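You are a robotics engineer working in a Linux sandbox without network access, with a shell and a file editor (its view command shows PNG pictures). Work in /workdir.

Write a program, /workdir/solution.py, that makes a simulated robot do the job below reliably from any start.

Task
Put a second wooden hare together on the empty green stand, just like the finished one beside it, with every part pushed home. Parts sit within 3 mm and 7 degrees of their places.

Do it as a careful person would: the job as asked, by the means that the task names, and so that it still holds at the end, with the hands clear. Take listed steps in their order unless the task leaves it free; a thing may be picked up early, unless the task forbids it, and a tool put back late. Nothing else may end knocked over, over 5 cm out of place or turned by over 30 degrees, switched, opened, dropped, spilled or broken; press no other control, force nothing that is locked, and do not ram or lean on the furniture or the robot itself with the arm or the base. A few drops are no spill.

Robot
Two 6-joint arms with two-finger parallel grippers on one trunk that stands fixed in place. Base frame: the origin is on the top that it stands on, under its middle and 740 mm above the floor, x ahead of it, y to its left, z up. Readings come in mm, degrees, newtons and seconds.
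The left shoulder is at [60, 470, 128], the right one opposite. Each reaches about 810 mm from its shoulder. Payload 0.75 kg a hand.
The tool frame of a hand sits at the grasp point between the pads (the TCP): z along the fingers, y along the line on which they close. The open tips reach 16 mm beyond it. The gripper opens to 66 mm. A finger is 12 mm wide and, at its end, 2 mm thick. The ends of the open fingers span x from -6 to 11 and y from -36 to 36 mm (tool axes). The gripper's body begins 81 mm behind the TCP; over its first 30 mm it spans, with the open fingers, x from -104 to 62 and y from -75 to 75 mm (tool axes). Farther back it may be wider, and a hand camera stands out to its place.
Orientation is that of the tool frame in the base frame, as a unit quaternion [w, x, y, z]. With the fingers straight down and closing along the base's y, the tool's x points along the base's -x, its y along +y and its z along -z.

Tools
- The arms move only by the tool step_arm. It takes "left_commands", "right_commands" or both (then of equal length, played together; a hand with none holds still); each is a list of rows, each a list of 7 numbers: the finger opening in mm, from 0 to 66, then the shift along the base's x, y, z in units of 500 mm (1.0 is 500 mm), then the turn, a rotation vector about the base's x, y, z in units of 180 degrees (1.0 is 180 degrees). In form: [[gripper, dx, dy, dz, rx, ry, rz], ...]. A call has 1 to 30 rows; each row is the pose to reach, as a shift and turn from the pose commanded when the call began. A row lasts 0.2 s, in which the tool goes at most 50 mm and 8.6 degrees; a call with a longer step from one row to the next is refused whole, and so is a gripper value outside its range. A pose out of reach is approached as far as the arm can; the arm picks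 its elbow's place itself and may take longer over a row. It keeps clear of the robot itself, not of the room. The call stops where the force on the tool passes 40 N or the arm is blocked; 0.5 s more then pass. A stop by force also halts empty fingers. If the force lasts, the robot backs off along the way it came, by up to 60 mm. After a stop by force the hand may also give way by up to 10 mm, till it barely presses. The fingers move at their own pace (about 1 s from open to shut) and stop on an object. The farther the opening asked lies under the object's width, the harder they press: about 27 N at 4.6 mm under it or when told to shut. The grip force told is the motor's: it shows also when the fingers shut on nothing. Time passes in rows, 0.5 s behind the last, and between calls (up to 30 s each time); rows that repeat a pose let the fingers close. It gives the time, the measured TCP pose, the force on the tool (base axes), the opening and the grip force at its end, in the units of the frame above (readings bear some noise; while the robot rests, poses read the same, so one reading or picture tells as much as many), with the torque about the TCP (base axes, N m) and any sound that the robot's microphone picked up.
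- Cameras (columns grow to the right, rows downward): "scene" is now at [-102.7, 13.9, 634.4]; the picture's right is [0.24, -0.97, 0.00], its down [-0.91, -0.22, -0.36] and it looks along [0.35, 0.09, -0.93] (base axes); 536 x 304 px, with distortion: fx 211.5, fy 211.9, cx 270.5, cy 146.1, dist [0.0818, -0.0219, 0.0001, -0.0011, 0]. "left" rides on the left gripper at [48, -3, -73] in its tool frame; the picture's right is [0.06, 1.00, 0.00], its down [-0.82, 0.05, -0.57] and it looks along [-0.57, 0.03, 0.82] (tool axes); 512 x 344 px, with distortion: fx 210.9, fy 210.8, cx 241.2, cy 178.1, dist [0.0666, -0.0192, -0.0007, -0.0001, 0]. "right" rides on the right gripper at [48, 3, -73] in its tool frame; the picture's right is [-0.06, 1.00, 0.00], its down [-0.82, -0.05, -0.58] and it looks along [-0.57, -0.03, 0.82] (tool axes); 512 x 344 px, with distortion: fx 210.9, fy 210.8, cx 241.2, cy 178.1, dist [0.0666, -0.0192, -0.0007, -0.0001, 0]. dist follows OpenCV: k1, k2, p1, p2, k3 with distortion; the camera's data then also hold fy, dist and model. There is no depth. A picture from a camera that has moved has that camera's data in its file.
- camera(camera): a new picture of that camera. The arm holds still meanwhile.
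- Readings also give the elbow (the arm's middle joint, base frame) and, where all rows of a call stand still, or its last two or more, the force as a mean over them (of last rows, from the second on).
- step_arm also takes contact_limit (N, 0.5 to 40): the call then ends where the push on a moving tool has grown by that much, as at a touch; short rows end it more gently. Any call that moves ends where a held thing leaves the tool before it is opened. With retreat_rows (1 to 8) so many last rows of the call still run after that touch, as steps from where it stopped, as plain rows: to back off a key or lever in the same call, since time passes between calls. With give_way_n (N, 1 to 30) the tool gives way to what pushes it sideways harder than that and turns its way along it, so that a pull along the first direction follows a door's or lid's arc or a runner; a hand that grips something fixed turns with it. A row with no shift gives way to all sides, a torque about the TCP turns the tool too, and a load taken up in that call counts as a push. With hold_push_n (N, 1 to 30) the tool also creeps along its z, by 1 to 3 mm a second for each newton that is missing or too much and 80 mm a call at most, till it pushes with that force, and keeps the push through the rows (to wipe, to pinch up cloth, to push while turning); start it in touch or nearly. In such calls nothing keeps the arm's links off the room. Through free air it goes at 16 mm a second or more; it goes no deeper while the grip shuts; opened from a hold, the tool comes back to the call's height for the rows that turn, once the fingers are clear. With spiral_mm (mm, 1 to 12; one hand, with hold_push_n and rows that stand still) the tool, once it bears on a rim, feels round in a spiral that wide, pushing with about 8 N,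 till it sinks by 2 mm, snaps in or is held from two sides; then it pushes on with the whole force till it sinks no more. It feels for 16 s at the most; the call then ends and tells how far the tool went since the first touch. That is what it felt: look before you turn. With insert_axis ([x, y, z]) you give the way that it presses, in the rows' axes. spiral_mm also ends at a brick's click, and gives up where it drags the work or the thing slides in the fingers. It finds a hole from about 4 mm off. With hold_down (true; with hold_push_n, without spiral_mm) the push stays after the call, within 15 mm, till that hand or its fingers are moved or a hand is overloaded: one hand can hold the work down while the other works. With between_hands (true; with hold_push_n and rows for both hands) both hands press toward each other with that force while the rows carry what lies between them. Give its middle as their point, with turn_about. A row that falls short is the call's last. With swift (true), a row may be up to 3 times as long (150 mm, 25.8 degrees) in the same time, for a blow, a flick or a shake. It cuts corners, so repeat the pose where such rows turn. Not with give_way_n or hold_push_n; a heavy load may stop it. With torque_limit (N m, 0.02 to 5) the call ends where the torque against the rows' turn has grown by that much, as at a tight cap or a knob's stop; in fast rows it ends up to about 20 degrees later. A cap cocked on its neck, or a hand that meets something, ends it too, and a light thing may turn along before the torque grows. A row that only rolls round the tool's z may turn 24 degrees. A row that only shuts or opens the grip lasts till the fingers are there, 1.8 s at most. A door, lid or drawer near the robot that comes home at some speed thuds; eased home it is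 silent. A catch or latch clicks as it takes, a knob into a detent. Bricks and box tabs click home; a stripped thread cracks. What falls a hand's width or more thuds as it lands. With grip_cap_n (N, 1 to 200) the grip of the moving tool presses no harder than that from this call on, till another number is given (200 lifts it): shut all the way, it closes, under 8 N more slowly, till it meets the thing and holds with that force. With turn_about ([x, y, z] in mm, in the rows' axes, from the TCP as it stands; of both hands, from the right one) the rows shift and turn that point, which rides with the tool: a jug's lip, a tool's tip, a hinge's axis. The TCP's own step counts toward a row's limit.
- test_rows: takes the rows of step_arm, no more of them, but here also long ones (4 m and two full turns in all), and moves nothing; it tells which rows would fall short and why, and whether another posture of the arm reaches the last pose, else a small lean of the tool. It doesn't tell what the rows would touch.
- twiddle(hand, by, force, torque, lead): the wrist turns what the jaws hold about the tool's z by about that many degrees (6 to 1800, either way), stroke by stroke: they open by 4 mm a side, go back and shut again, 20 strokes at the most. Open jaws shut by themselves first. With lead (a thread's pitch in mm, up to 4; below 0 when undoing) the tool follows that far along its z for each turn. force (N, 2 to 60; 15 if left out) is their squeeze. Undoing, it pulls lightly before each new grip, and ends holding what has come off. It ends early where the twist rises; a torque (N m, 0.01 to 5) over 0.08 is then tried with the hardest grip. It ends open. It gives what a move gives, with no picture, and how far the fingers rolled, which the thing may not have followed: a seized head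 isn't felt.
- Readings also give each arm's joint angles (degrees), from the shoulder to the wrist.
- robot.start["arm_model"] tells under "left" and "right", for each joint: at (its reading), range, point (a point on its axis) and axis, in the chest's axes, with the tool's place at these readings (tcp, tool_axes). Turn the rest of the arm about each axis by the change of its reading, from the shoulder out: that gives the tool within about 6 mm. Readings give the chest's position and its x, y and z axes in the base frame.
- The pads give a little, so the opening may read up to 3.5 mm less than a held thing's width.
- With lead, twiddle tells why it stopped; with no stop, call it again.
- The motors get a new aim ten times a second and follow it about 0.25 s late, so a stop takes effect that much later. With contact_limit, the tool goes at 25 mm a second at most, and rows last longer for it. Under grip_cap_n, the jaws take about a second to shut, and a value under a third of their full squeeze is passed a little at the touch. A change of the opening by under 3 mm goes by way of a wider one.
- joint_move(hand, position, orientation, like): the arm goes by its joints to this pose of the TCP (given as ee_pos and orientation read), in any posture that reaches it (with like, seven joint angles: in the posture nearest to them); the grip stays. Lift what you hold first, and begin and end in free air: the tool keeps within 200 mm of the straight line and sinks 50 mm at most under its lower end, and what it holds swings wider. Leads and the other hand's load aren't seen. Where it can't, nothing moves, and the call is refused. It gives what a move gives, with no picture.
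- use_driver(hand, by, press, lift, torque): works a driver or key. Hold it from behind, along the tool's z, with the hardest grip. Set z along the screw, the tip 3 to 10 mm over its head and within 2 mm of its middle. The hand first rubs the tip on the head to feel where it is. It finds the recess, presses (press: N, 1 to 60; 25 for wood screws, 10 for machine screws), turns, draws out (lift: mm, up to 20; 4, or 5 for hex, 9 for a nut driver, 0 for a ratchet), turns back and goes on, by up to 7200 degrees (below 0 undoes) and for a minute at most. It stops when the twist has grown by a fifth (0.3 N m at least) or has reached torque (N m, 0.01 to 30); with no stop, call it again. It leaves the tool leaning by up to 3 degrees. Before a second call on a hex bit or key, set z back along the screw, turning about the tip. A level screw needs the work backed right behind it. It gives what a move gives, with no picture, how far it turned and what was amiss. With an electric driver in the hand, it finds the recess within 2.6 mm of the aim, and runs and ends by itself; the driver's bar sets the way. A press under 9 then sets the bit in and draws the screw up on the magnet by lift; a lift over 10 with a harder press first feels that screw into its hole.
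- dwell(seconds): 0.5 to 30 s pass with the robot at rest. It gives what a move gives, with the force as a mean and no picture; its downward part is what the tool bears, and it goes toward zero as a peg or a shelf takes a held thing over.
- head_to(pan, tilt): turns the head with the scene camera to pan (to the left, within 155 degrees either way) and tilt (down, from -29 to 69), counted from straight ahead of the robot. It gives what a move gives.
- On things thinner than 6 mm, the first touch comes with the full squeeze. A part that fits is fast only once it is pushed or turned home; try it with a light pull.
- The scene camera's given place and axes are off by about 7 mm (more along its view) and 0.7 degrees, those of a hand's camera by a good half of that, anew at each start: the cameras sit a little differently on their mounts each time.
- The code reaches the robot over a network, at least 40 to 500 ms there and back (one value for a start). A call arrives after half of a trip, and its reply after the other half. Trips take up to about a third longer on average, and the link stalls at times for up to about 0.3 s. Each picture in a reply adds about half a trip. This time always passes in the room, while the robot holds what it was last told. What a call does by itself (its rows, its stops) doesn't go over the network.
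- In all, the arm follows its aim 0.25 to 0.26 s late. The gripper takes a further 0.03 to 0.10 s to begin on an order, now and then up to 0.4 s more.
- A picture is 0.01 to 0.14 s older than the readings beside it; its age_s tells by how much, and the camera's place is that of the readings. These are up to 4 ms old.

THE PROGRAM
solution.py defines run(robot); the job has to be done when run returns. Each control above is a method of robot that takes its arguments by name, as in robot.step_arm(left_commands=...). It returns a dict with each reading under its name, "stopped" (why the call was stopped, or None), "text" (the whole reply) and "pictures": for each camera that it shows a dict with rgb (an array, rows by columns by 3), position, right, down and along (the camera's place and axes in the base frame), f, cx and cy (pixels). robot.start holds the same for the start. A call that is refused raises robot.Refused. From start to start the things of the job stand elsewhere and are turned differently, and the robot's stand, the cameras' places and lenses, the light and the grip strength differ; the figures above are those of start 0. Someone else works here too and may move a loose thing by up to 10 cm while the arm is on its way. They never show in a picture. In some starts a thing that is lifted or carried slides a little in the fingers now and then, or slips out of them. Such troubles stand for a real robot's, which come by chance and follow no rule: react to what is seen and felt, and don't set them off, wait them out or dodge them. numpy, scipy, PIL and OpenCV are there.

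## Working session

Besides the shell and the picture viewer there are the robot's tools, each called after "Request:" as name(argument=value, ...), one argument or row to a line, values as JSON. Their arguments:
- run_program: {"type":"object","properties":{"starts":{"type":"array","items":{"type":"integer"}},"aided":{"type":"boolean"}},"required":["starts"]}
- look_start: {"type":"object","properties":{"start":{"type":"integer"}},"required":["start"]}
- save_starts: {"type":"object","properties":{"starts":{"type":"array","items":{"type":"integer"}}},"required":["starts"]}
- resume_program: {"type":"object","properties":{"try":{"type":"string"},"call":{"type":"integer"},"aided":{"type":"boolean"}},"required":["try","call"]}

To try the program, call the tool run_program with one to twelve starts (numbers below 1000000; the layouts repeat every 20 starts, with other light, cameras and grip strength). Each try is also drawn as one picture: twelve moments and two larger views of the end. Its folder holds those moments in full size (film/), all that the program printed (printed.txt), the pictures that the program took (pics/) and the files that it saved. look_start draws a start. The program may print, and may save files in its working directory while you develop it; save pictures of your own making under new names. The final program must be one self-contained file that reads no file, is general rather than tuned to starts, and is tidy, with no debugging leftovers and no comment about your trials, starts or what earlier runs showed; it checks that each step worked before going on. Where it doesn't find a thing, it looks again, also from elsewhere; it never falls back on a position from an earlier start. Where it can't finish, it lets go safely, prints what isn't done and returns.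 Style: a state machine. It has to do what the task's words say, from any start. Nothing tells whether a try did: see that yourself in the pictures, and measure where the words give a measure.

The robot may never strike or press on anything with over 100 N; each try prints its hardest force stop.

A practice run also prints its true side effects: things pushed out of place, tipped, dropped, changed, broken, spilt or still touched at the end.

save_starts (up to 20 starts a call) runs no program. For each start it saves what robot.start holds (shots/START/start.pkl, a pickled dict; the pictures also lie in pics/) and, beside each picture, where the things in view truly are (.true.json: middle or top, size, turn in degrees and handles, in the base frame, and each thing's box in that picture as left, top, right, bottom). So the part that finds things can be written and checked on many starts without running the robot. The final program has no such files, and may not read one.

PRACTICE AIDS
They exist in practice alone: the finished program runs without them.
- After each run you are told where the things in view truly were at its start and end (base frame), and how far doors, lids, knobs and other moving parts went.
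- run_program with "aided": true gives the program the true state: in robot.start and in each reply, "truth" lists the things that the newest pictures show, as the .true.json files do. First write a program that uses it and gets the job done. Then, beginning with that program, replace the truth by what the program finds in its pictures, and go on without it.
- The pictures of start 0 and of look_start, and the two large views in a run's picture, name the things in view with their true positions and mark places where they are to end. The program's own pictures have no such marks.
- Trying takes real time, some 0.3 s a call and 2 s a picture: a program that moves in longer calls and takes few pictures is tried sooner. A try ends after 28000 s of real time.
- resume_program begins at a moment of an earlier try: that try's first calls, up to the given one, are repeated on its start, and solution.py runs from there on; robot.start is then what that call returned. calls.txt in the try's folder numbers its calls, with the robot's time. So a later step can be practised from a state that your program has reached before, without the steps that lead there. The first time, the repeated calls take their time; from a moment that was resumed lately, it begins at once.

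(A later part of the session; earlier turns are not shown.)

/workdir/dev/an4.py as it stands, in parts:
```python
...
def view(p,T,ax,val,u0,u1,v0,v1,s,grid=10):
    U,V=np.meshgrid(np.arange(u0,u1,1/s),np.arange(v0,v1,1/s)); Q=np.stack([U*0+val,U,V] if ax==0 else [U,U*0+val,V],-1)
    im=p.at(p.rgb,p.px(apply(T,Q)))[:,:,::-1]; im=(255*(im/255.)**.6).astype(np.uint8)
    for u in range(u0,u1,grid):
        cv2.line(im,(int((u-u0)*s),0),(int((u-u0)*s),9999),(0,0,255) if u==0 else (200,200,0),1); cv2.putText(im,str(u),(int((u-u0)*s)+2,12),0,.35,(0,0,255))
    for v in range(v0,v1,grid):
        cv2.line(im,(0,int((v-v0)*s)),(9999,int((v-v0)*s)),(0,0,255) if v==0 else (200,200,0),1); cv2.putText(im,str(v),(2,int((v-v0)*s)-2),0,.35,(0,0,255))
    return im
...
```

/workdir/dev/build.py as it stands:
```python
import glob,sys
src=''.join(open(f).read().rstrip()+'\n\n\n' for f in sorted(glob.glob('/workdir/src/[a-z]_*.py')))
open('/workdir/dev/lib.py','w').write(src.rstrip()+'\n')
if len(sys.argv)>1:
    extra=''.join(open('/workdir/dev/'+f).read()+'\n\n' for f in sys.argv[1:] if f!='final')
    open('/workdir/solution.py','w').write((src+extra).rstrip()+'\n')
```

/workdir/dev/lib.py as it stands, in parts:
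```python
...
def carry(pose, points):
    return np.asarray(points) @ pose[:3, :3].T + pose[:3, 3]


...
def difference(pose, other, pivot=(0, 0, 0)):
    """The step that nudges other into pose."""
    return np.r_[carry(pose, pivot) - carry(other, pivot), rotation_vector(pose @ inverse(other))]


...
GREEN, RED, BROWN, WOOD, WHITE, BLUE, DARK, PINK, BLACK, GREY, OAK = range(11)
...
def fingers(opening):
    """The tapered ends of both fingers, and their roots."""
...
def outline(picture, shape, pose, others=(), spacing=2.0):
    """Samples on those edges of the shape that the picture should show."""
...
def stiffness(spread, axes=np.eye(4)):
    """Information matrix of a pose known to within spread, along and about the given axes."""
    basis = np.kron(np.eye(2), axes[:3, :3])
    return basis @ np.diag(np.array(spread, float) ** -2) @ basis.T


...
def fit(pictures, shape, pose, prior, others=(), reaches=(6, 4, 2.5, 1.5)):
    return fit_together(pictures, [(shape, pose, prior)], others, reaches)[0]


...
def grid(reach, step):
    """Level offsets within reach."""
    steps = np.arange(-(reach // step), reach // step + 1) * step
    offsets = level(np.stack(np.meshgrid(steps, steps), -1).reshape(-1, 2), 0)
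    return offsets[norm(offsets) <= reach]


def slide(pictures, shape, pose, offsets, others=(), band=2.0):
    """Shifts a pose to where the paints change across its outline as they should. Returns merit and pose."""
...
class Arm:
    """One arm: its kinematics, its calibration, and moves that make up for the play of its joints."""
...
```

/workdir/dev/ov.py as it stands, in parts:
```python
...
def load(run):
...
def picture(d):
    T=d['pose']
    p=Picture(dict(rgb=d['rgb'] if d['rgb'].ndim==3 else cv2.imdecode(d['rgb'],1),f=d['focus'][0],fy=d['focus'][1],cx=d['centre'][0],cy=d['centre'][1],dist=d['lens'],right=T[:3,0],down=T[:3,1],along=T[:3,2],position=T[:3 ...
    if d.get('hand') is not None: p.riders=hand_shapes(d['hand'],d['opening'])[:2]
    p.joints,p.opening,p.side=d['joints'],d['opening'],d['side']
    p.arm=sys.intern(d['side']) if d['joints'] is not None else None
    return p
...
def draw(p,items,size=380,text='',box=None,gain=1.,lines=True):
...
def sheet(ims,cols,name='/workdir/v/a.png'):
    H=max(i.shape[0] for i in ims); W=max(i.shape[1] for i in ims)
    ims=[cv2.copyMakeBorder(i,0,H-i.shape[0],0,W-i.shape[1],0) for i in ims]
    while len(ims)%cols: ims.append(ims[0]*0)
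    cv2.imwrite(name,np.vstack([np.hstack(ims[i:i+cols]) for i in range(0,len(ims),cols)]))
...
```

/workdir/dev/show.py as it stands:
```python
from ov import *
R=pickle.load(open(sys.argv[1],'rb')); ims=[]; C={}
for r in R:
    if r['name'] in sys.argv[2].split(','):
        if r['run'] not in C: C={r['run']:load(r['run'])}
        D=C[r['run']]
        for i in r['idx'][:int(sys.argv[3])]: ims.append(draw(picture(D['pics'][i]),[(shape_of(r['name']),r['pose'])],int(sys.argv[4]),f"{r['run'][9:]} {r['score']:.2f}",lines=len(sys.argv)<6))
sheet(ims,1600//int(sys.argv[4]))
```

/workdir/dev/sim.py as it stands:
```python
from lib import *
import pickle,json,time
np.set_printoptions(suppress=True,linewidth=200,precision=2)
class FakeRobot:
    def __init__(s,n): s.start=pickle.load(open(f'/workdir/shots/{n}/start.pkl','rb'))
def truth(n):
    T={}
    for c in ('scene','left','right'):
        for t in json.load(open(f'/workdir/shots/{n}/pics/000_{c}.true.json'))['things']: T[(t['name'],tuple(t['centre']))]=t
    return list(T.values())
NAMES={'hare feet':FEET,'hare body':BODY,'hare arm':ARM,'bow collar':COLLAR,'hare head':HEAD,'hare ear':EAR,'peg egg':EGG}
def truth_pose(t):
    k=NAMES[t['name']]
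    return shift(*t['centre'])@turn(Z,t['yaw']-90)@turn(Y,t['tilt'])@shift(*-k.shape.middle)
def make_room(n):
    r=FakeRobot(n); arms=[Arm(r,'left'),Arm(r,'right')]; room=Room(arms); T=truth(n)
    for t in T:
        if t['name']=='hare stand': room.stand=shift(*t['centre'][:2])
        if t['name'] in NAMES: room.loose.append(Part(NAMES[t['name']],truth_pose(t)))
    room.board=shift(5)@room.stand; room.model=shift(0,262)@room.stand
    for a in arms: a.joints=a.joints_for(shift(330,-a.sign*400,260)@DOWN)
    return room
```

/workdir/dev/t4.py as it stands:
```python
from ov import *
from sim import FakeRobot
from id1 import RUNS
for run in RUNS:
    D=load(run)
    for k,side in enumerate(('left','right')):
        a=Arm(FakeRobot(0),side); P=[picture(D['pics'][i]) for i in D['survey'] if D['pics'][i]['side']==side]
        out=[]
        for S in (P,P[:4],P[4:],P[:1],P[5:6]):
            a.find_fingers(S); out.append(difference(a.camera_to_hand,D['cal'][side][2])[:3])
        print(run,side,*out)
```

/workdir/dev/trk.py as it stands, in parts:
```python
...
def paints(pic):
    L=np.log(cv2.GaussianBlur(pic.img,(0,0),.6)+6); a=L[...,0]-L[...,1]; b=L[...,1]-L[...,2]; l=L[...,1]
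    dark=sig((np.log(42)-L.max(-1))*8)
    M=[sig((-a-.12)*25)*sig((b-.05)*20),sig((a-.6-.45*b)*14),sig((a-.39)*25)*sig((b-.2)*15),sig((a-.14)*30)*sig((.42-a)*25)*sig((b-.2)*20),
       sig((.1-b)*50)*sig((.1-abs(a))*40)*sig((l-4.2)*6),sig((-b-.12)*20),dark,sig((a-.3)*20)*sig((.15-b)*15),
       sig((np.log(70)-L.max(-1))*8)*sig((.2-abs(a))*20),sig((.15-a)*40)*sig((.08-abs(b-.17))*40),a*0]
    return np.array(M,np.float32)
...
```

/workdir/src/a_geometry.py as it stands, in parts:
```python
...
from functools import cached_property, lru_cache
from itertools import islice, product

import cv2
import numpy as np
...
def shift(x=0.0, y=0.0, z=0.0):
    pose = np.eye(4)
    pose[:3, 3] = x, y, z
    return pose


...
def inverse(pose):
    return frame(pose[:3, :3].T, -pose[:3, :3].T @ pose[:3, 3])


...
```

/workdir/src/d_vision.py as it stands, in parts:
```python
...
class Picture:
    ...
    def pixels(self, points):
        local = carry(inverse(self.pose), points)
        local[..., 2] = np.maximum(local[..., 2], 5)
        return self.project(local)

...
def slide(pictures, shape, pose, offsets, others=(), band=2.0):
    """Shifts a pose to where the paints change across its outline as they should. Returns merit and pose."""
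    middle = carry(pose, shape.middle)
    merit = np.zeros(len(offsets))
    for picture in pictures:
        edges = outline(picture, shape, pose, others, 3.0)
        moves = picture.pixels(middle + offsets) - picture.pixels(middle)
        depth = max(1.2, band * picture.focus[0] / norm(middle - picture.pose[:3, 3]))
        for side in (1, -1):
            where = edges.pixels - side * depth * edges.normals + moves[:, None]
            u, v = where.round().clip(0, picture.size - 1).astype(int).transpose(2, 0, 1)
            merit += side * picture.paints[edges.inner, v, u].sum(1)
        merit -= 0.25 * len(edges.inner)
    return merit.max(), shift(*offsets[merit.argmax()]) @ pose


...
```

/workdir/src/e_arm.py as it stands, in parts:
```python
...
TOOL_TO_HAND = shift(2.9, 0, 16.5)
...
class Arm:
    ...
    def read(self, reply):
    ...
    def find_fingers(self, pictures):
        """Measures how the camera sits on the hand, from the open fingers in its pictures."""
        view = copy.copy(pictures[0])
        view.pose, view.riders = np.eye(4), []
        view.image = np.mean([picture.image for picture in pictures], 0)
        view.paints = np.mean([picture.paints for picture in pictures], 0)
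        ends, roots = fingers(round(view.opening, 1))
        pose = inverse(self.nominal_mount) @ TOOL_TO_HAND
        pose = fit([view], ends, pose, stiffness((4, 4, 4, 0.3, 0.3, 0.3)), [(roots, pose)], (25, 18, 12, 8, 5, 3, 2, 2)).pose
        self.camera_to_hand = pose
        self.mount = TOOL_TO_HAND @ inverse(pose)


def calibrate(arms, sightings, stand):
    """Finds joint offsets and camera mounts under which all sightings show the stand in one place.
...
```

View /workdir/v/a.png

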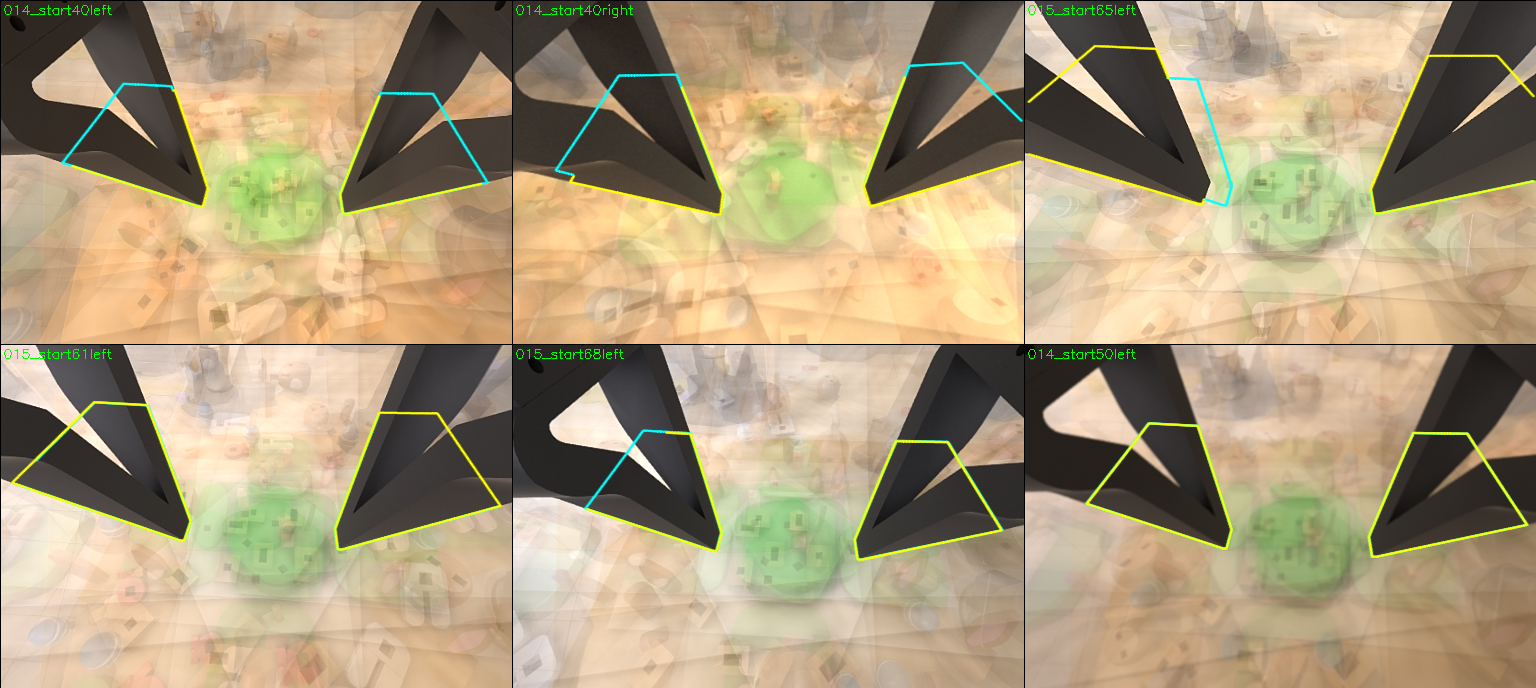

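```bash
cd /workdir/dev; export OMP_NUM_THREADS=1; python - <<'E'
f='/workdir/src/e_arm.py'; s=open(f).read()
old=s[s.index("        pose = inverse(self.nominal_mount) @ TOOL_TO_HAND\n"):s.index("        self.camera_to_hand = pose\n")]
new='''        pose = inverse(self.nominal_mount) @ TOOL_TO_HAND
        for reach, step in ((18, 3), (4, 1)):
            starts = [shift(z=depth) @ pose for depth in range(-reach, reach + 1, step)]
            pose = max((slide([view], ends, start, grid(reach, step / 3), [(roots, start)], step / 2) for start in starts),
                       key=itemgetter(0))[1]
        pose = fit([view], ends, pose, stiffness((4, 4, 4, 0.3, 0.3, 0.3)), [(roots, pose)], (6, 4, 3, 2, 2)).pose
'''
s=s.replace(old,new); open(f,'w').write(s)
f='/workdir/src/a_geometry.py'; s=open(f).read()
s=s.replace("from itertools import islice, product\n","from itertools import islice, product\nfrom operator import itemgetter\n"); open(f,'w').write(s)
E
python build.py; time python t4.py
```

```text
014_start40 left [ 0.61  4.94 -6.21] [ 0.61  0.63 -1.89] [ 0.62  5.25 -6.5 ] [-0.26  6.44 -7.73] [ -1.8    9.63 -17.93]
014_start40 right [ 0.36  5.19 -5.42] [ 0.4   6.55 -6.78] [ 0.32  4.88 -5.05] [ 0.44  7.44 -7.55] [ 0.15  0.01 -0.2 ]
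014_start44 left [-0.02  0.08 -0.07] [-0.02  0.09 -0.1 ] [-0.02  0.06 -0.03] [-0.02  0.14 -0.1 ] [0.01 0.02 0.08]
014_start44 right [ 0.04  0.03 -0.2 ] [ 0.01  0.03 -0.19] [ 0.1  -0.   -0.12] [ 0.02 -0.   -0.08] [-1.72  3.21 -9.06]
014_start50 left [ 0.01 -0.01 -0.14] [ 0.01  0.02 -0.2 ] [ 0.03 -0.06 -0.06] [ 0.06  0.01 -0.22] [ -2.41   4.15 -11.85]
014_start50 right [-0.02  0.01 -0.15] [-0.08  0.02 -0.22] [ 0.04 -0.03 -0.05] [-0.11  0.   -0.2 ] [ 0.05 -0.03 -0.06]
014_start58 left [ 0.04  0.08 -0.11] [ 0.05  0.09 -0.12] [ 0.05  0.06 -0.09] [ 0.04  0.12 -0.16] [ 0.76  0.66 -2.1 ]
014_start58 right [ 0.02  0.05 -0.1 ] [-0.    0.05 -0.11] [ 0.08  0.01 -0.01] [-0.02  0.02 -0.03] [ 0.1   0.03 -0.05]
015_start61 left [ 0.08  7.06 -8.19] [-0.67  6.65 -7.84] [ 0.06  7.61 -8.72] [  0.75   7.83 -13.31] [ 0.15  6.51 -7.64]
015_start61 right [ 0.26  5.22 -5.45] [ 0.26  5.16 -5.44] [ 0.33  6.12 -6.33] [ 0.19  4.41 -4.63] [ 0.1  -0.02 -0.09]
015_start63 left [-0.   -0.05 -0.13] [-0.   -0.05 -0.13] [ 0.44  4.8  -6.79] [ 0.55  5.56 -7.84] [ -2.49   8.14 -15.57]
015_start63 right [ 0.    0.03 -0.1 ] [-0.64  0.64 -2.04] [ 0.57  0.57 -1.82] [  4.     5.92 -16.58] [ 0.82  3.39 -4.66]
015_start65 left [-0.12  4.95 -6.45] [-0.12  5.09 -6.58] [ 0.24  5.5  -6.19] [-0.36  5.75 -6.67] [-0.12  4.48 -4.29]
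015_start65 right [-0.02  0.08 -0.11] [-0.05  0.09 -0.15] [ 0.02  0.05 -0.  ] [-0.05  0.09 -0.11] [ 0.05  0.06 -0.02]
015_start66 left [-0.03  5.07 -5.14] [ 0.43  6.02 -7.32] [-0.    0.02 -0.05] [ 0.01  5.8  -5.98] [-0.1   5.31 -5.35]
015_start66 right [ 0.01  0.12 -0.13] [ 0.17  4.18 -4.26] [ 0.06  0.06 -0.03] [ 0.18  6.33 -6.37] [ 0.24  4.52 -4.53]
015_start68 left [-0.13  6.11 -6.05] [ 0.38  5.84 -7.05] [-0.14  6.17 -6.09] [ -2.53   4.34 -11.76] [ -2.56  10.08 -17.3 ]
015_start68 right [-0.02 -0.03  0.05] [-0.04 -0.01  0.02] [ 0.01 -0.07  0.17] [-0.06 -0.08  0.21] [ 0.03 -0.07  0.16]
015_start76 left [-0.07  6.3  -6.4 ] [-0.05  5.97 -6.07] [ 0.73  0.75 -2.38] [-0.08  6.86 -6.93] [ 0.51  8.12 -9.71]
015_start76 right [ 0.06  0.09 -0.22] [-0.61  0.78 -2.37] [ 0.1   0.04 -0.09] [ 0.03  0.06 -0.11] [ 0.14  0.04 -0.17]
real	0m45.826s
user	0m44.140s
sys	0m1.436s
```

```bash
cd /workdir/dev; export OMP_NUM_THREADS=1; cat > t5.py <<'E'
from ov import *
from sim import FakeRobot
ims=[]
for run,side in (('014_start40','left'),('015_start61','left'),('015_start68','left')):
    D=load(run)
    a=Arm(FakeRobot(0),side); P=[picture(D['pics'][i]) for i in D['survey'] if D['pics'][i]['side']==side]
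    v=copy.copy(P[0]); v.pose=np.eye(4); v.riders=[]; v.image=np.mean([p.paints[[BLACK,DARK,BROWN]].transpose(1,2,0) for p in P],0)*255
    ends,roots=fingers(round(v.opening,1)); T=D['cal'][side][2]
    ims.append(draw(v,[(ends,T),(roots,T)],512,run+side,(0,0,512,344)))
sheet(ims,3)
E
python t5.py; cat pt1.py pt2.py
```

```text
from ov import *
from id1 import RUNS
R=pickle.load(open(sys.argv[1],'rb')); rng=np.random.default_rng(0); out=[]
def feats(img):
    lg=np.log(cv2.GaussianBlur(img,(0,0),.6)+8); L=lg.mean(2)
    return np.dstack([lg[...,0]-lg[...,1],lg[...,1]-lg[...,2],L,L-cv2.GaussianBlur(L,(0,0),4),L-cv2.blur(L,(55,55))])
def at(F,px):
    u,v=px.round().clip(0,[F.shape[1]-1,F.shape[0]-1]).astype(int).T; return F[v,u]
def ground(p,D,px):
    G=p.on_level(px,5); on=(np.abs(carry(inverse(D['board']),G)[:,:2])<[95,330]).all(1)
    return np.where(on|(G[:,0]>470),9,10)
for ri,run in enumerate(RUNS):
    D=load(run); mine=[r for r in R if r['run']==run and r['score']>.17 and (run,r['name']) not in (('014_start40','body'),)]
    things=[(shape_of(r['name']),r['pose']) for r in mine]+[(STAND,D['stand']),(FINISHED_HARE,D['model'])]
    wb={}
    for side in ('left','right'):
        S=[]
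        for i in D['survey']:
            if D['pics'][i]['side']==side:
                p=picture(D['pics'][i]); P=carry(D['board'],np.c_[rng.uniform(-85,85,300),rng.uniform(-320,-70,300),np.full(300,6)]); px=p.pixels(P); px=px[p.holds(px)&(px[:,1]<150)]
                S.append(at(feats(p.image),px))
        wb[side]=np.median(np.vstack(S),0)
    print(run,wb['left'][:3],wb['right'][:3])
    for r in mine+[dict(name='stand',pose=D['stand'],idx=D['survey'][::3])]:
        sh=shape_of(r['name'])
        for i in r['idx']:
            p=picture(D['pics'][i]); F=feats(p.image); others=[t for t in things if t[1] is not r['pose']]
            f=fit([p],sh,r['pose'],stiffness((1,1,1,.5,.5,.5)),others,(2.5,1.5))
            if f.score<.12: continue
            o=outline(p,sh,f.pose,others,1.5)
            if not len(o.points): continue
            d=rng.uniform(1.2,2.6,len(o.points))[:,None]; d[np.isin(o.inner,(DARK,PINK))]=1.2
            for lab,px in ((o.inner,o.pixels-d*o.normals),(np.where(o.outer<0,ground(p,D,o.pixels+d*o.normals),o.outer),o.pixels+d*o.normals)):
                out.append(np.c_[at(F,px),np.tile(wb[p.side][:2],(len(lab),1)),lab,np.full(len(lab),ri),np.zeros(len(lab))])
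            px=rng.uniform([0,0],[512,344],(150,2)); G=p.on_level(px,0); eye=p.pose[:3,3]; lab=ground(p,D,px)
            for s,T in things+p.riders:
                b=inverse(T); hit=np.min([entry(pc,carry(b,eye),carry(b,G)) for pc in s.pieces],0)<1
                lab[hit]=BLACK if s.pieces[0].paint==BLACK else -1
            ok=(lab>=0)&((lab==BLACK)|((np.abs(G[:,1])<340)&(G[:,0]>-20)&(G[:,0]<460)))
            out.append(np.c_[at(F,px),np.tile(wb[p.side][:2],(150,1)),lab,np.full(150,ri),np.ones(150)][ok])
A=np.vstack(out); np.save('paint.npy',A); print(np.bincount(A[:,7].astype(int)))
import numpy as np
from scipy.optimize import minimize
np.set_printoptions(suppress=True,linewidth=200,precision=2)
A=np.load('paint.npy'); A=A[np.random.default_rng(0).permutation(len(A))[:120000]]; y=A[:,7].astype(int); run=A[:,8]
W=(np.bincount(y)**-.5)[y]; W/=W.mean(); Y=np.eye(11)[y]
def soft(z): e=np.exp(z-z.max(1,keepdims=True)); return e/e.sum(1,keepdims=True)
def train(F,m,H=0):
    n=F.shape[1]; Fm,Ym,Wm=F[m],Y[m],W[m,None]/W[m].sum()
    def un(w): return (w[:n*H].reshape(n,H),w[n*H:].reshape(H+n,11)) if H else (None,w.reshape(n,11))
    def fw(w,F):
        a,b=un(w); G=np.c_[F,np.tanh(F@a)] if H else F; return G,soft(G@b)
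    def loss(w):
        a,b=un(w); G,P=fw(w,Fm); d=(P-Ym)*Wm; gb=G.T@d
        g=np.r_[(Fm.T@((d@b[n:].T)*(1-G[:,n:]**2))).ravel(),gb.ravel()] if H else gb.ravel()
        return -(Wm*Ym*np.log(P+1e-9)).sum()+2e-5*w@w,g+4e-5*w
    w=minimize(loss,np.random.default_rng(0).normal(size=n*H+(H+n)*11)*.3,jac=True,method='L-BFGS-B',options=dict(maxiter=300)).x
    return w,fw(w,F)[1]
def design(kind,wb):
    a,b=(A[:,0]-wb*(A[:,5]-.08))*4,(A[:,1]-wb*(A[:,6]-.12))*4; L=(A[:,2]-4.4)*1.5; d4,d16=A[:,3]*4,A[:,4]*3; one=np.ones(len(a))
    return {'lin':[one,a,b,L],'quad':[one,a,b,L,a*a,a*b,b*b,a*L,b*L,L*L],'lin5':[one,a,b,L,d4,d16],'q+16':[one,a,b,L,a*a,a*b,b*b,a*L,b*L,L*L,d16],'q+both':[one,a,b,L,a*a,a*b,b*b,a*L,b*L,L*L,d4,d16]}[kind]

F=np.array(design('q+16',1)).T; w,P=train(F,run>-1); p=P[np.arange(len(y)),y]; print(np.array([p[y==k].mean() for k in range(11)]))
T=w.reshape(-1,11).T; T=T-T.mean(0)
txt='PAINT_WEIGHTS = np.array([\n'+''.join('    ['+', '.join(f'{v:.2f}' for v in row)+'],\n' for row in T)[:-2]+'], np.float32)\n'
s=open('/workdir/src/d_vision.py').read(); i=s.index('PAINT_WEIGHTS = '); j=s.index('np.float32)\n',i)+12
open('/workdir/src/d_vision.py','w').write(s[:i]+txt+s[j:])
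```

View /workdir/v/a.png

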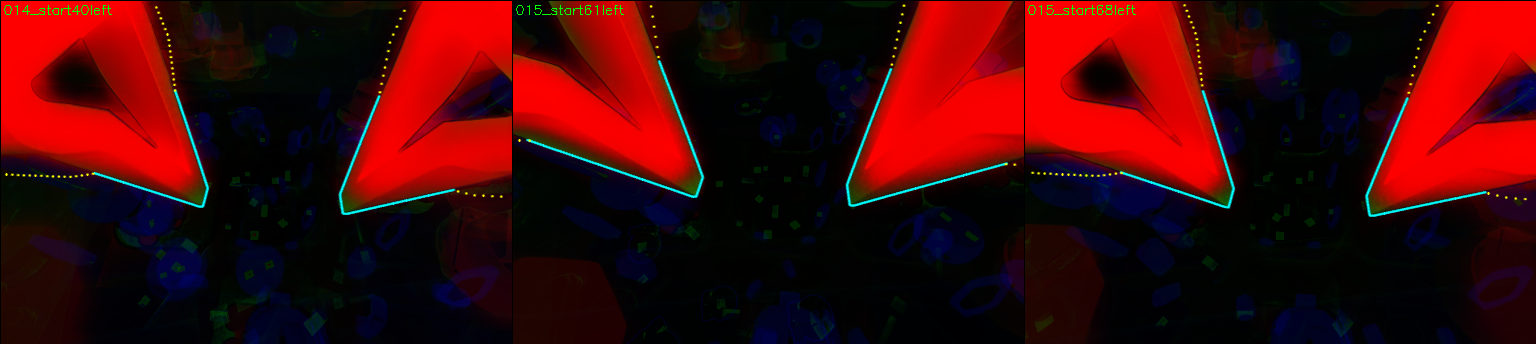

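```bash
cd /workdir/dev; export OMP_NUM_THREADS=1; python - <<'E'
f='/workdir/src/e_arm.py'; s=open(f).read()
old=s[s.index("        for reach, step in ((18, 3), (4, 1)):\n"):s.index("        self.camera_to_hand = pose\n")]
new='''        offsets = np.vstack([grid(16, 1.5) + depth * Z for depth in range(-20, 21, 2)])
        pose = slide([view], ends, pose, offsets, [(roots, pose)])[1]
        for reaches in ((8, 6, 4), (4, 3, 2, 2)):
            pose = fit([view], ends, pose, stiffness((4, 4, 4, 0.2, 0.2, 0.2)), [(roots, pose)], reaches).pose
'''
s=s.replace(old,new)
s=s.replace("        ends, roots = fingers(round(view","        view.paints[BLACK] += view.paints[DARK]\n        ends, roots = fingers(round(view")
open(f,'w').write(s)
f='/workdir/src/d_vision.py'; s=open(f).read()
s=s.replace("        moves = picture.pixels(middle + offsets) - picture.pixels(middle)\n","        moved = picture.pixels(carry(pose, edges.points) + offsets[:, None])\n")
s=s.replace("""            where = edges.pixels - side * depth * edges.normals + moves[:, None]
            u, v = where.round().clip(0, picture.size - 1).astype(int).transpose(2, 0, 1)
""","""            u, v = (moved - side * depth * edges.normals).round().clip(0, picture.size - 1).astype(int).transpose(2, 0, 1)
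""")
open(f,'w').write(s)
E
python build.py; time python t4.py
```

```text
014_start40 left [ 0.61  0.59 -1.81] [ 0.08  0.04 -0.07] [ 0.64  0.58 -1.82] [ 0.24  0.33 -0.44] [4.53 4.84 5.02]
014_start40 right [ 0.08  0.04 -0.2 ] [ 0.41  6.55 -6.79] [ 0.06  0.04 -0.19] [ 0.4   6.98 -7.05] [ 0.11 -0.03 -0.08]
014_start44 left [-0.01  0.07  0.01] [-0.01  0.07 -0.  ] [-0.01  0.05  0.04] [-0.02  0.1   0.01] [0.01 0.02 0.14]
014_start44 right [ 0.03  0.   -0.13] [-0.01 -0.   -0.1 ] [ 0.09 -0.03 -0.04] [ 0.01 -0.05  0.03] [ 0.12 -0.01 -0.1 ]
014_start50 left [ 0.02 -0.04 -0.09] [ 0.01 -0.01 -0.14] [ 0.04 -0.09  0.  ] [ 0.06 -0.01 -0.18] [ 0.11 -0.15  0.16]
014_start50 right [-0.02 -0.03 -0.06] [-0.06 -0.02 -0.12] [ 0.03 -0.07  0.03] [-0.09 -0.04 -0.11] [ 0.04 -0.05 -0.02]
014_start58 left [ 0.03  0.05 -0.04] [ 0.03  0.07 -0.06] [ 0.04  0.03 -0.  ] [ 0.03  0.09 -0.08] [ 0.78  0.66 -2.1 ]
014_start58 right [ 0.01  0.03 -0.04] [-0.01  0.03 -0.05] [ 0.06 -0.02  0.05] [-0.02  0.    0.03] [ 0.07 -0.01  0.03]
015_start61 left [0.01 0.01 0.01] [0.   0.02 0.01] [ 0.   -0.01  0.05] [-0.68  6.38 -7.52] [ 0.14  6.32 -7.43]
015_start61 right [ 0.03  0.   -0.11] [ 0.03  0.01 -0.12] [ 0.04 -0.03 -0.05] [-0.01 -0.01 -0.07] [ 0.05 -0.05  0.01]
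015_start63 left [-0.02 -0.12  0.04] [-0.03 -0.11  0.03] [ 0.01 -0.12  0.02] [-0.   -0.12  0.02] [-0.08  5.86 -6.24]
015_start63 right [-0.   -0.01 -0.01] [-0.02 -0.03 -0.03] [0.07 0.01 0.01] [ 0.04 -0.12  0.11] [ 0.36  0.53 -0.61]
015_start65 left [-0.02  3.77 -3.77] [-0.03  3.51 -3.48] [ 0.33  3.58 -4.33] [-0.02  3.64 -3.62] [ 0.03  0.01 -0.01]
015_start65 right [-0.01  0.07 -0.04] [-0.04  0.07 -0.07] [0.03 0.05 0.03] [-0.04  0.08 -0.06] [0.05 0.05 0.03]
015_start66 left [ 0.    0.02 -0.05] [ 0.02  0.03 -0.07] [ 0.    0.01 -0.01] [ 0.03  0.05 -0.09] [-0.03  0.02 -0.07]
015_start66 right [ 0.01  0.06 -0.03] [-0.    0.08 -0.05] [0.05 0.   0.08] [ 0.11  2.79 -2.75] [0.06 0.01 0.06]
015_start68 left [ 0.01  0.12 -0.04] [ 0.03  0.14 -0.06] [ 0.02  0.11 -0.03] [-0.03  0.12 -0.01] [-0.15  7.67 -7.56]
015_start68 right [-0.01 -0.04  0.09] [-0.03 -0.03  0.06] [ 0.03 -0.08  0.2 ] [-3.25 -4.2  12.24] [ 0.04 -0.09  0.19]
015_start76 left [ -2.42   3.91 -10.7 ] [-0.03  5.55 -5.64] [ 0.75  0.77 -2.43] [-0.03  5.35 -5.42] [ 0.54  7.23 -8.85]
015_start76 right [ 0.05  0.06 -0.09] [ 0.04  0.06 -0.08] [0.08 0.   0.04] [-0.04 -0.05  0.21] [ 0.09 -0.    0.01]
real	0m39.692s
user	0m36.376s
sys	0m3.239s
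```

```bash
cd /workdir/dev; export OMP_NUM_THREADS=1; cat > t5.py <<'E'
from ov import *
from sim import FakeRobot
ims=[]
for run,side in (('014_start40','left'),('015_start76','left'),('015_start65','left')):
    D=load(run)
    a=Arm(FakeRobot(0),side); P=[picture(D['pics'][i]) for i in D['survey'] if D['pics'][i]['side']==side]
    v=copy.copy(P[0]); v.pose=np.eye(4); v.riders=[]; v.image=np.mean([p.image for p in P],0); v.paints=np.mean([p.paints for p in P],0); v.paints[BLACK]+=v.paints[DARK]
    ends,roots=fingers(round(v.opening,1)); T=D['cal'][side][2]
    pose=inverse(a.nominal_mount)@TOOL_TO_HAND
    offsets = np.vstack([grid(16, 1.5) + depth * Z for depth in range(-20, 21, 2)])
    m,p1=slide([v],ends,pose,offsets,[(roots,pose)]); print(m,difference(p1,T),slide([v],ends,T,np.zeros((1,3)),[(roots,T)])[0], len(outline(v,ends,pose,[(roots,pose)],3.).points))
    v.image=np.dstack([v.paints[BLACK]*255]*3)
    ims.append(draw(v,[(ends,p1),(roots,p1)],512,run+side,(0,0,512,344)))
sheet(ims,3)
E
python t5.py
```

```text
43.98587989807129 [ 1.36  3.36 -6.44 -0.07  0.26  0.44] 31.180389404296875 178
45.260963439941406 [ -0.08   5.   -10.58  -0.15   0.21   0.21] 21.18214225769043 178
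35.409088134765625 [-0.47  3.32 -3.67  0.01  0.41  0.19] 41.61230659484863 178
```

View /workdir/v/a.png

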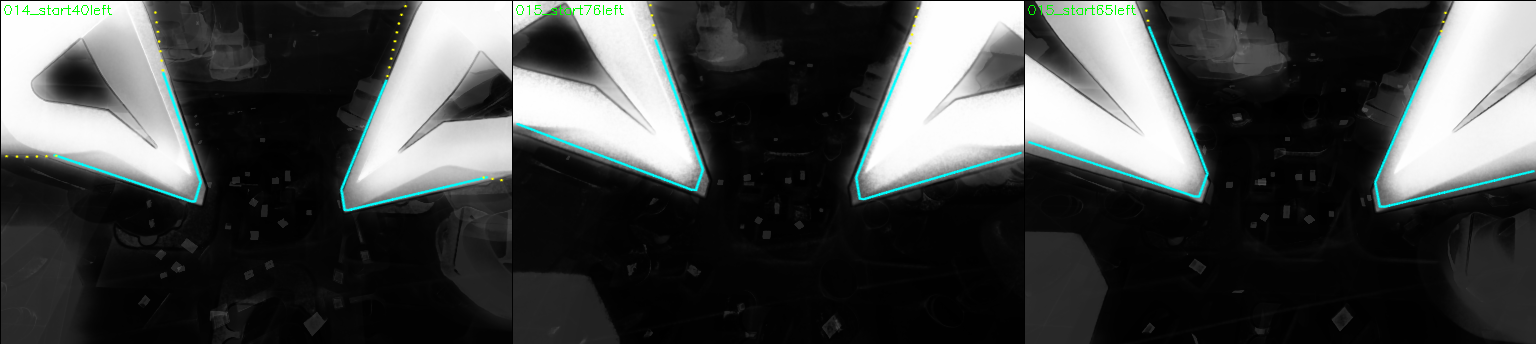

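```bash
cd /workdir/dev; export OMP_NUM_THREADS=1; python - <<'E'
f='/workdir/src/e_arm.py'; s=open(f).read()
s=s.replace("""        view.paints = np.mean([picture.paints for picture in pictures], 0)
        view.paints[BLACK] += view.paints[DARK]
""","""        view.paints = {BLACK: 1 / (1 + (view.image.mean(2) / 105) ** 6)}
""")
open(f,'w').write(s)
f='/workdir/src/d_vision.py'; s=open(f).read()
print('picture.paints[edges.inner' in s)
f='/workdir/src/e_arm.py'; s=open(f).read()
s=s.replace("view.paints = {BLACK: 1 / (1 + (view.image.mean(2) / 105) ** 6)}","view.paints = np.broadcast_to(1 / (1 + (view.image.mean(2) / 105) ** 6), view.paints.shape)")
open(f,'w').write(s)
E
python build.py; time python t4.py
```

```text
True
014_start40 left [0.03 0.01 0.01] [ 0.03  0.02 -0.  ] [ 0.05 -0.01  0.05] [ 0.02  0.03 -0.03] [ 0.03 -0.02  0.06]
014_start40 right [ 0.01 -0.   -0.05] [ 0.   -0.01 -0.03] [ 0.02 -0.01 -0.03] [-0.09 -0.12  0.27] [ 0.05 -0.04  0.01]
014_start44 left [-0.    0.06 -0.01] [-0.02  0.06 -0.03] [0.01 0.04 0.06] [-0.01  0.06 -0.06] [0.01 0.01 0.11]
014_start44 right [-0.01 -0.03  0.01] [-0.05 -0.04  0.06] [ 0.05 -0.03 -0.02] [-0.08 -0.12  0.23] [ 0.06 -0.02 -0.07]
014_start50 left [ 0.01 -0.02 -0.05] [-0.02  0.01 -0.12] [ 0.05 -0.08  0.07] [ 0.02 -0.01 -0.06] [ 0.08 -0.12  0.21]
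014_start50 right [-0.01 -0.01 -0.04] [-0.01  0.01 -0.09] [ 0.01 -0.05  0.01] [-0.02 -0.01 -0.05] [-0.01 -0.03 -0.08]
014_start58 left [ 0.01  0.02 -0.  ] [-0.    0.02 -0.03] [0.02 0.01 0.06] [0.01 0.01 0.02] [ 0.03 -0.03  0.1 ]
014_start58 right [-0.    0.01 -0.  ] [-0.01  0.02 -0.01] [ 0.03 -0.02  0.01] [-0.04 -0.06  0.17] [ 0.03 -0.   -0.07]
015_start61 left [0.   0.   0.03] [ 0.    0.01 -0.01] [ 0.01 -0.02  0.09] [0.01 0.01 0.  ] [ 0.02 -0.07  0.2 ]
015_start61 right [ 0.01 -0.01 -0.03] [ 0.01  0.01 -0.06] [ 0.02 -0.04  0.03] [-0.08 -0.08  0.16] [ 0.02 -0.03 -0.03]
015_start63 left [-0.01 -0.06  0.04] [-0.02 -0.05  0.01] [ 0.01 -0.07  0.06] [ 0.01 -0.07 -0.  ] [ 0.02 -0.1   0.17]
015_start63 right [ 0.   -0.04  0.05] [-0.01  0.   -0.  ] [ 0.03 -0.08  0.13] [-0.02 -0.    0.  ] [ 0.01 -0.05 -0.02]
015_start65 left [ 0.01  0.01 -0.01] [ 0.01  0.   -0.01] [ 0.02 -0.    0.02] [ 0.01 -0.02  0.01] [ 0.03 -0.04  0.14]
015_start65 right [-0.01  0.04 -0.  ] [-0.03  0.06 -0.01] [0.   0.   0.02] [-0.04  0.03  0.06] [ 0.01  0.04 -0.09]
015_start66 left [-0.    0.02 -0.04] [-0.    0.02 -0.03] [ 0.02 -0.    0.01] [ 0.02  0.03 -0.07] [ 0.   -0.01  0.02]
015_start66 right [-0.01  0.03 -0.01] [-0.05  0.05 -0.03] [ 0.05 -0.05  0.14] [-0.13  0.    0.1 ] [ 0.04  0.01 -0.  ]
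015_start68 left [0.02 0.06 0.02] [ 0.02  0.07 -0.01] [0.02 0.04 0.07] [ 0.02  0.07 -0.02] [0.03 0.   0.14]
015_start68 right [-0.01  0.01 -0.04] [ 0.    0.05 -0.1 ] [-0.02 -0.05  0.06] [-0.05 -0.04  0.14] [ 0.01 -0.03 -0.01]
015_start76 left [ 0.01  0.03 -0.02] [-0.01  0.03 -0.03] [0.03 0.02 0.03] [ 0.01  0.04 -0.02] [ 0.08 -0.01  0.13]
015_start76 right [-0.01 -0.03  0.08] [-0.02 -0.03  0.07] [ 0.05 -0.02  0.12] [-0.08 -0.11  0.33] [0.07 0.03 0.01]
real	0m37.823s
user	0m34.832s
sys	0m2.915s
```

```bash
cd /workdir/dev; export OMP_NUM_THREADS=1; python - <<'E'
from sim import *
from collections import defaultdict
S=defaultdict(set)
for n in range(20):
    for t in truth(n):
        if t['name'] in NAMES or 'hare' in t['name'] or 'board' in t['name']:
            S[t['name']].add((tuple(t['size']),t.get('tilt'),t['centre'][2]))
for k,v in S.items(): print(k,sorted(v,key=str)[:7])
print(truth(0)[0])
for k in KINDS: print(k.name,k.shape.low,k.shape.high,k.shape.high-k.shape.low)
E
time python id1.py; python show.py id1.pkl body 3 265 bare
```

```text
hare feet [((42.0, 61.0, 9.0), 0, 11.0), ((42.0, 61.0, 9.0), 0, 5.0), ((42.0, 61.0, 9.0), 10, 10.0), ((42.0, 61.0, 9.0), 11, 9.0), ((42.0, 61.0, 9.0), 12, 10.0), ((42.0, 61.0, 9.0), 6, 8.0), ((42.0, 61.0, 9.0), 7, 8.0)]
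hare body [((44.0, 63.0, 84.0), 0, 42.0), ((44.0, 63.0, 84.0), 0, 48.0), ((44.0, 63.0, 84.0), 90, 22.0), ((44.0, 63.0, 84.0), 96, 27.0), ((44.0, 63.0, 84.0), 96, 28.0)]
hare arm [((21.0, 18.0, 40.0), 0, 20.0), ((21.0, 18.0, 40.0), 0, 26.0), ((21.0, 18.0, 40.0), 89, 9.0), ((21.0, 18.0, 40.0), 90, 11.0)]
bow collar [((30.0, 36.0, 8.0), 0, 10.0), ((30.0, 36.0, 8.0), 0, 4.0), ((30.0, 36.0, 8.0), 13, 8.0), ((30.0, 36.0, 8.0), 18, 9.0)]
hare head [((46.0, 46.0, 34.0), 0, 17.0), ((46.0, 46.0, 34.0), 0, 23.0), ((46.0, 46.0, 34.0), 14, 20.0), ((46.0, 46.0, 34.0), 15, 20.0), ((46.0, 46.0, 34.0), 20, 20.0), ((46.0, 46.0, 34.0), 28, 21.0)]
hare ear [((16.0, 6.0, 63.0), 0, 39.0)]
peg egg [((26.0, 26.0, 44.0), 0, 22.0), ((26.0, 26.0, 44.0), 0, 28.0), ((26.0, 26.0, 44.0), 86, 13.0)]
hare stand [((120.0, 96.0, 41.0), 0, 27.0)]
project board [((660.0, 190.0, 19.0), 0, 10.0)]
finished wooden hare [((120.0, 96.0, 183.0), 0, 98.0)]
{'name': 'hare feet', 'centre': [100.0, 60.0, 11.0], 'size': [42.0, 61.0, 9.0], 'yaw': 13.0, 'tilt': 0, 'foot_top_z': [6.0, 15.0]}
feet [-15. -21.   0.] [46. 21.  9.] [61. 42.  9.]
egg [-13.17 -13.17 -10.  ] [13.17 13.17 33.5 ] [26.34 26.34 43.5 ]
body [-35.2 -22.    0. ] [26.3 22.  84. ] [61.5 44.  84. ]
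arm [ -8.6 -12.4 -31. ] [8.6 8.8 9. ] [17.2 21.2 40. ]
collar [-15. -15.  -4.] [21.4 15.   4. ] [36.4 30.   8. ]
head [-22.9 -22.9   0. ] [25.4 22.9 34. ] [48.3 45.8 34. ]
ear [ -2.9  -8.  -11. ] [ 3.  8. 52.] [ 5.9 16.  63. ]
feet [0.42 0.51 0.49 0.42 0.58 0.49 0.43 0.58 0.56 0.52] 1.2
egg [0.51 0.59 0.45 0.51 0.51 0.57 0.53 0.53 0.53 0.54] 1.2
body [0.45 0.37 0.41 0.41 0.47 0.48 0.3  0.45 0.42 0.47] 3.5
arm [0.49 0.52 0.4  0.3  0.45 0.36 0.45 0.41 0.41 0.46 0.39 0.47 0.41 0.31 0.42 0.48 0.46 0.62 0.52 0.37] 1.3
collar [0.65 0.24 0.58 0.42 0.69 0.65 0.68 0.58 0.7  0.59] 0.8
head [0.55 0.44 0.54 0.56 0.02 0.63 0.6  0.52 0.59 0.61] 3.2
ear [0.44 0.45 0.57 0.46 0.32 0.45 0.53 0.57 0.61 0.59 0.54 0.52 0.58 0.57 0.54 0.57 0.51 0.45 0.55 0.51] 0.9
real	1m32.158s
user	2m32.147s
sys	0m1.419s
```

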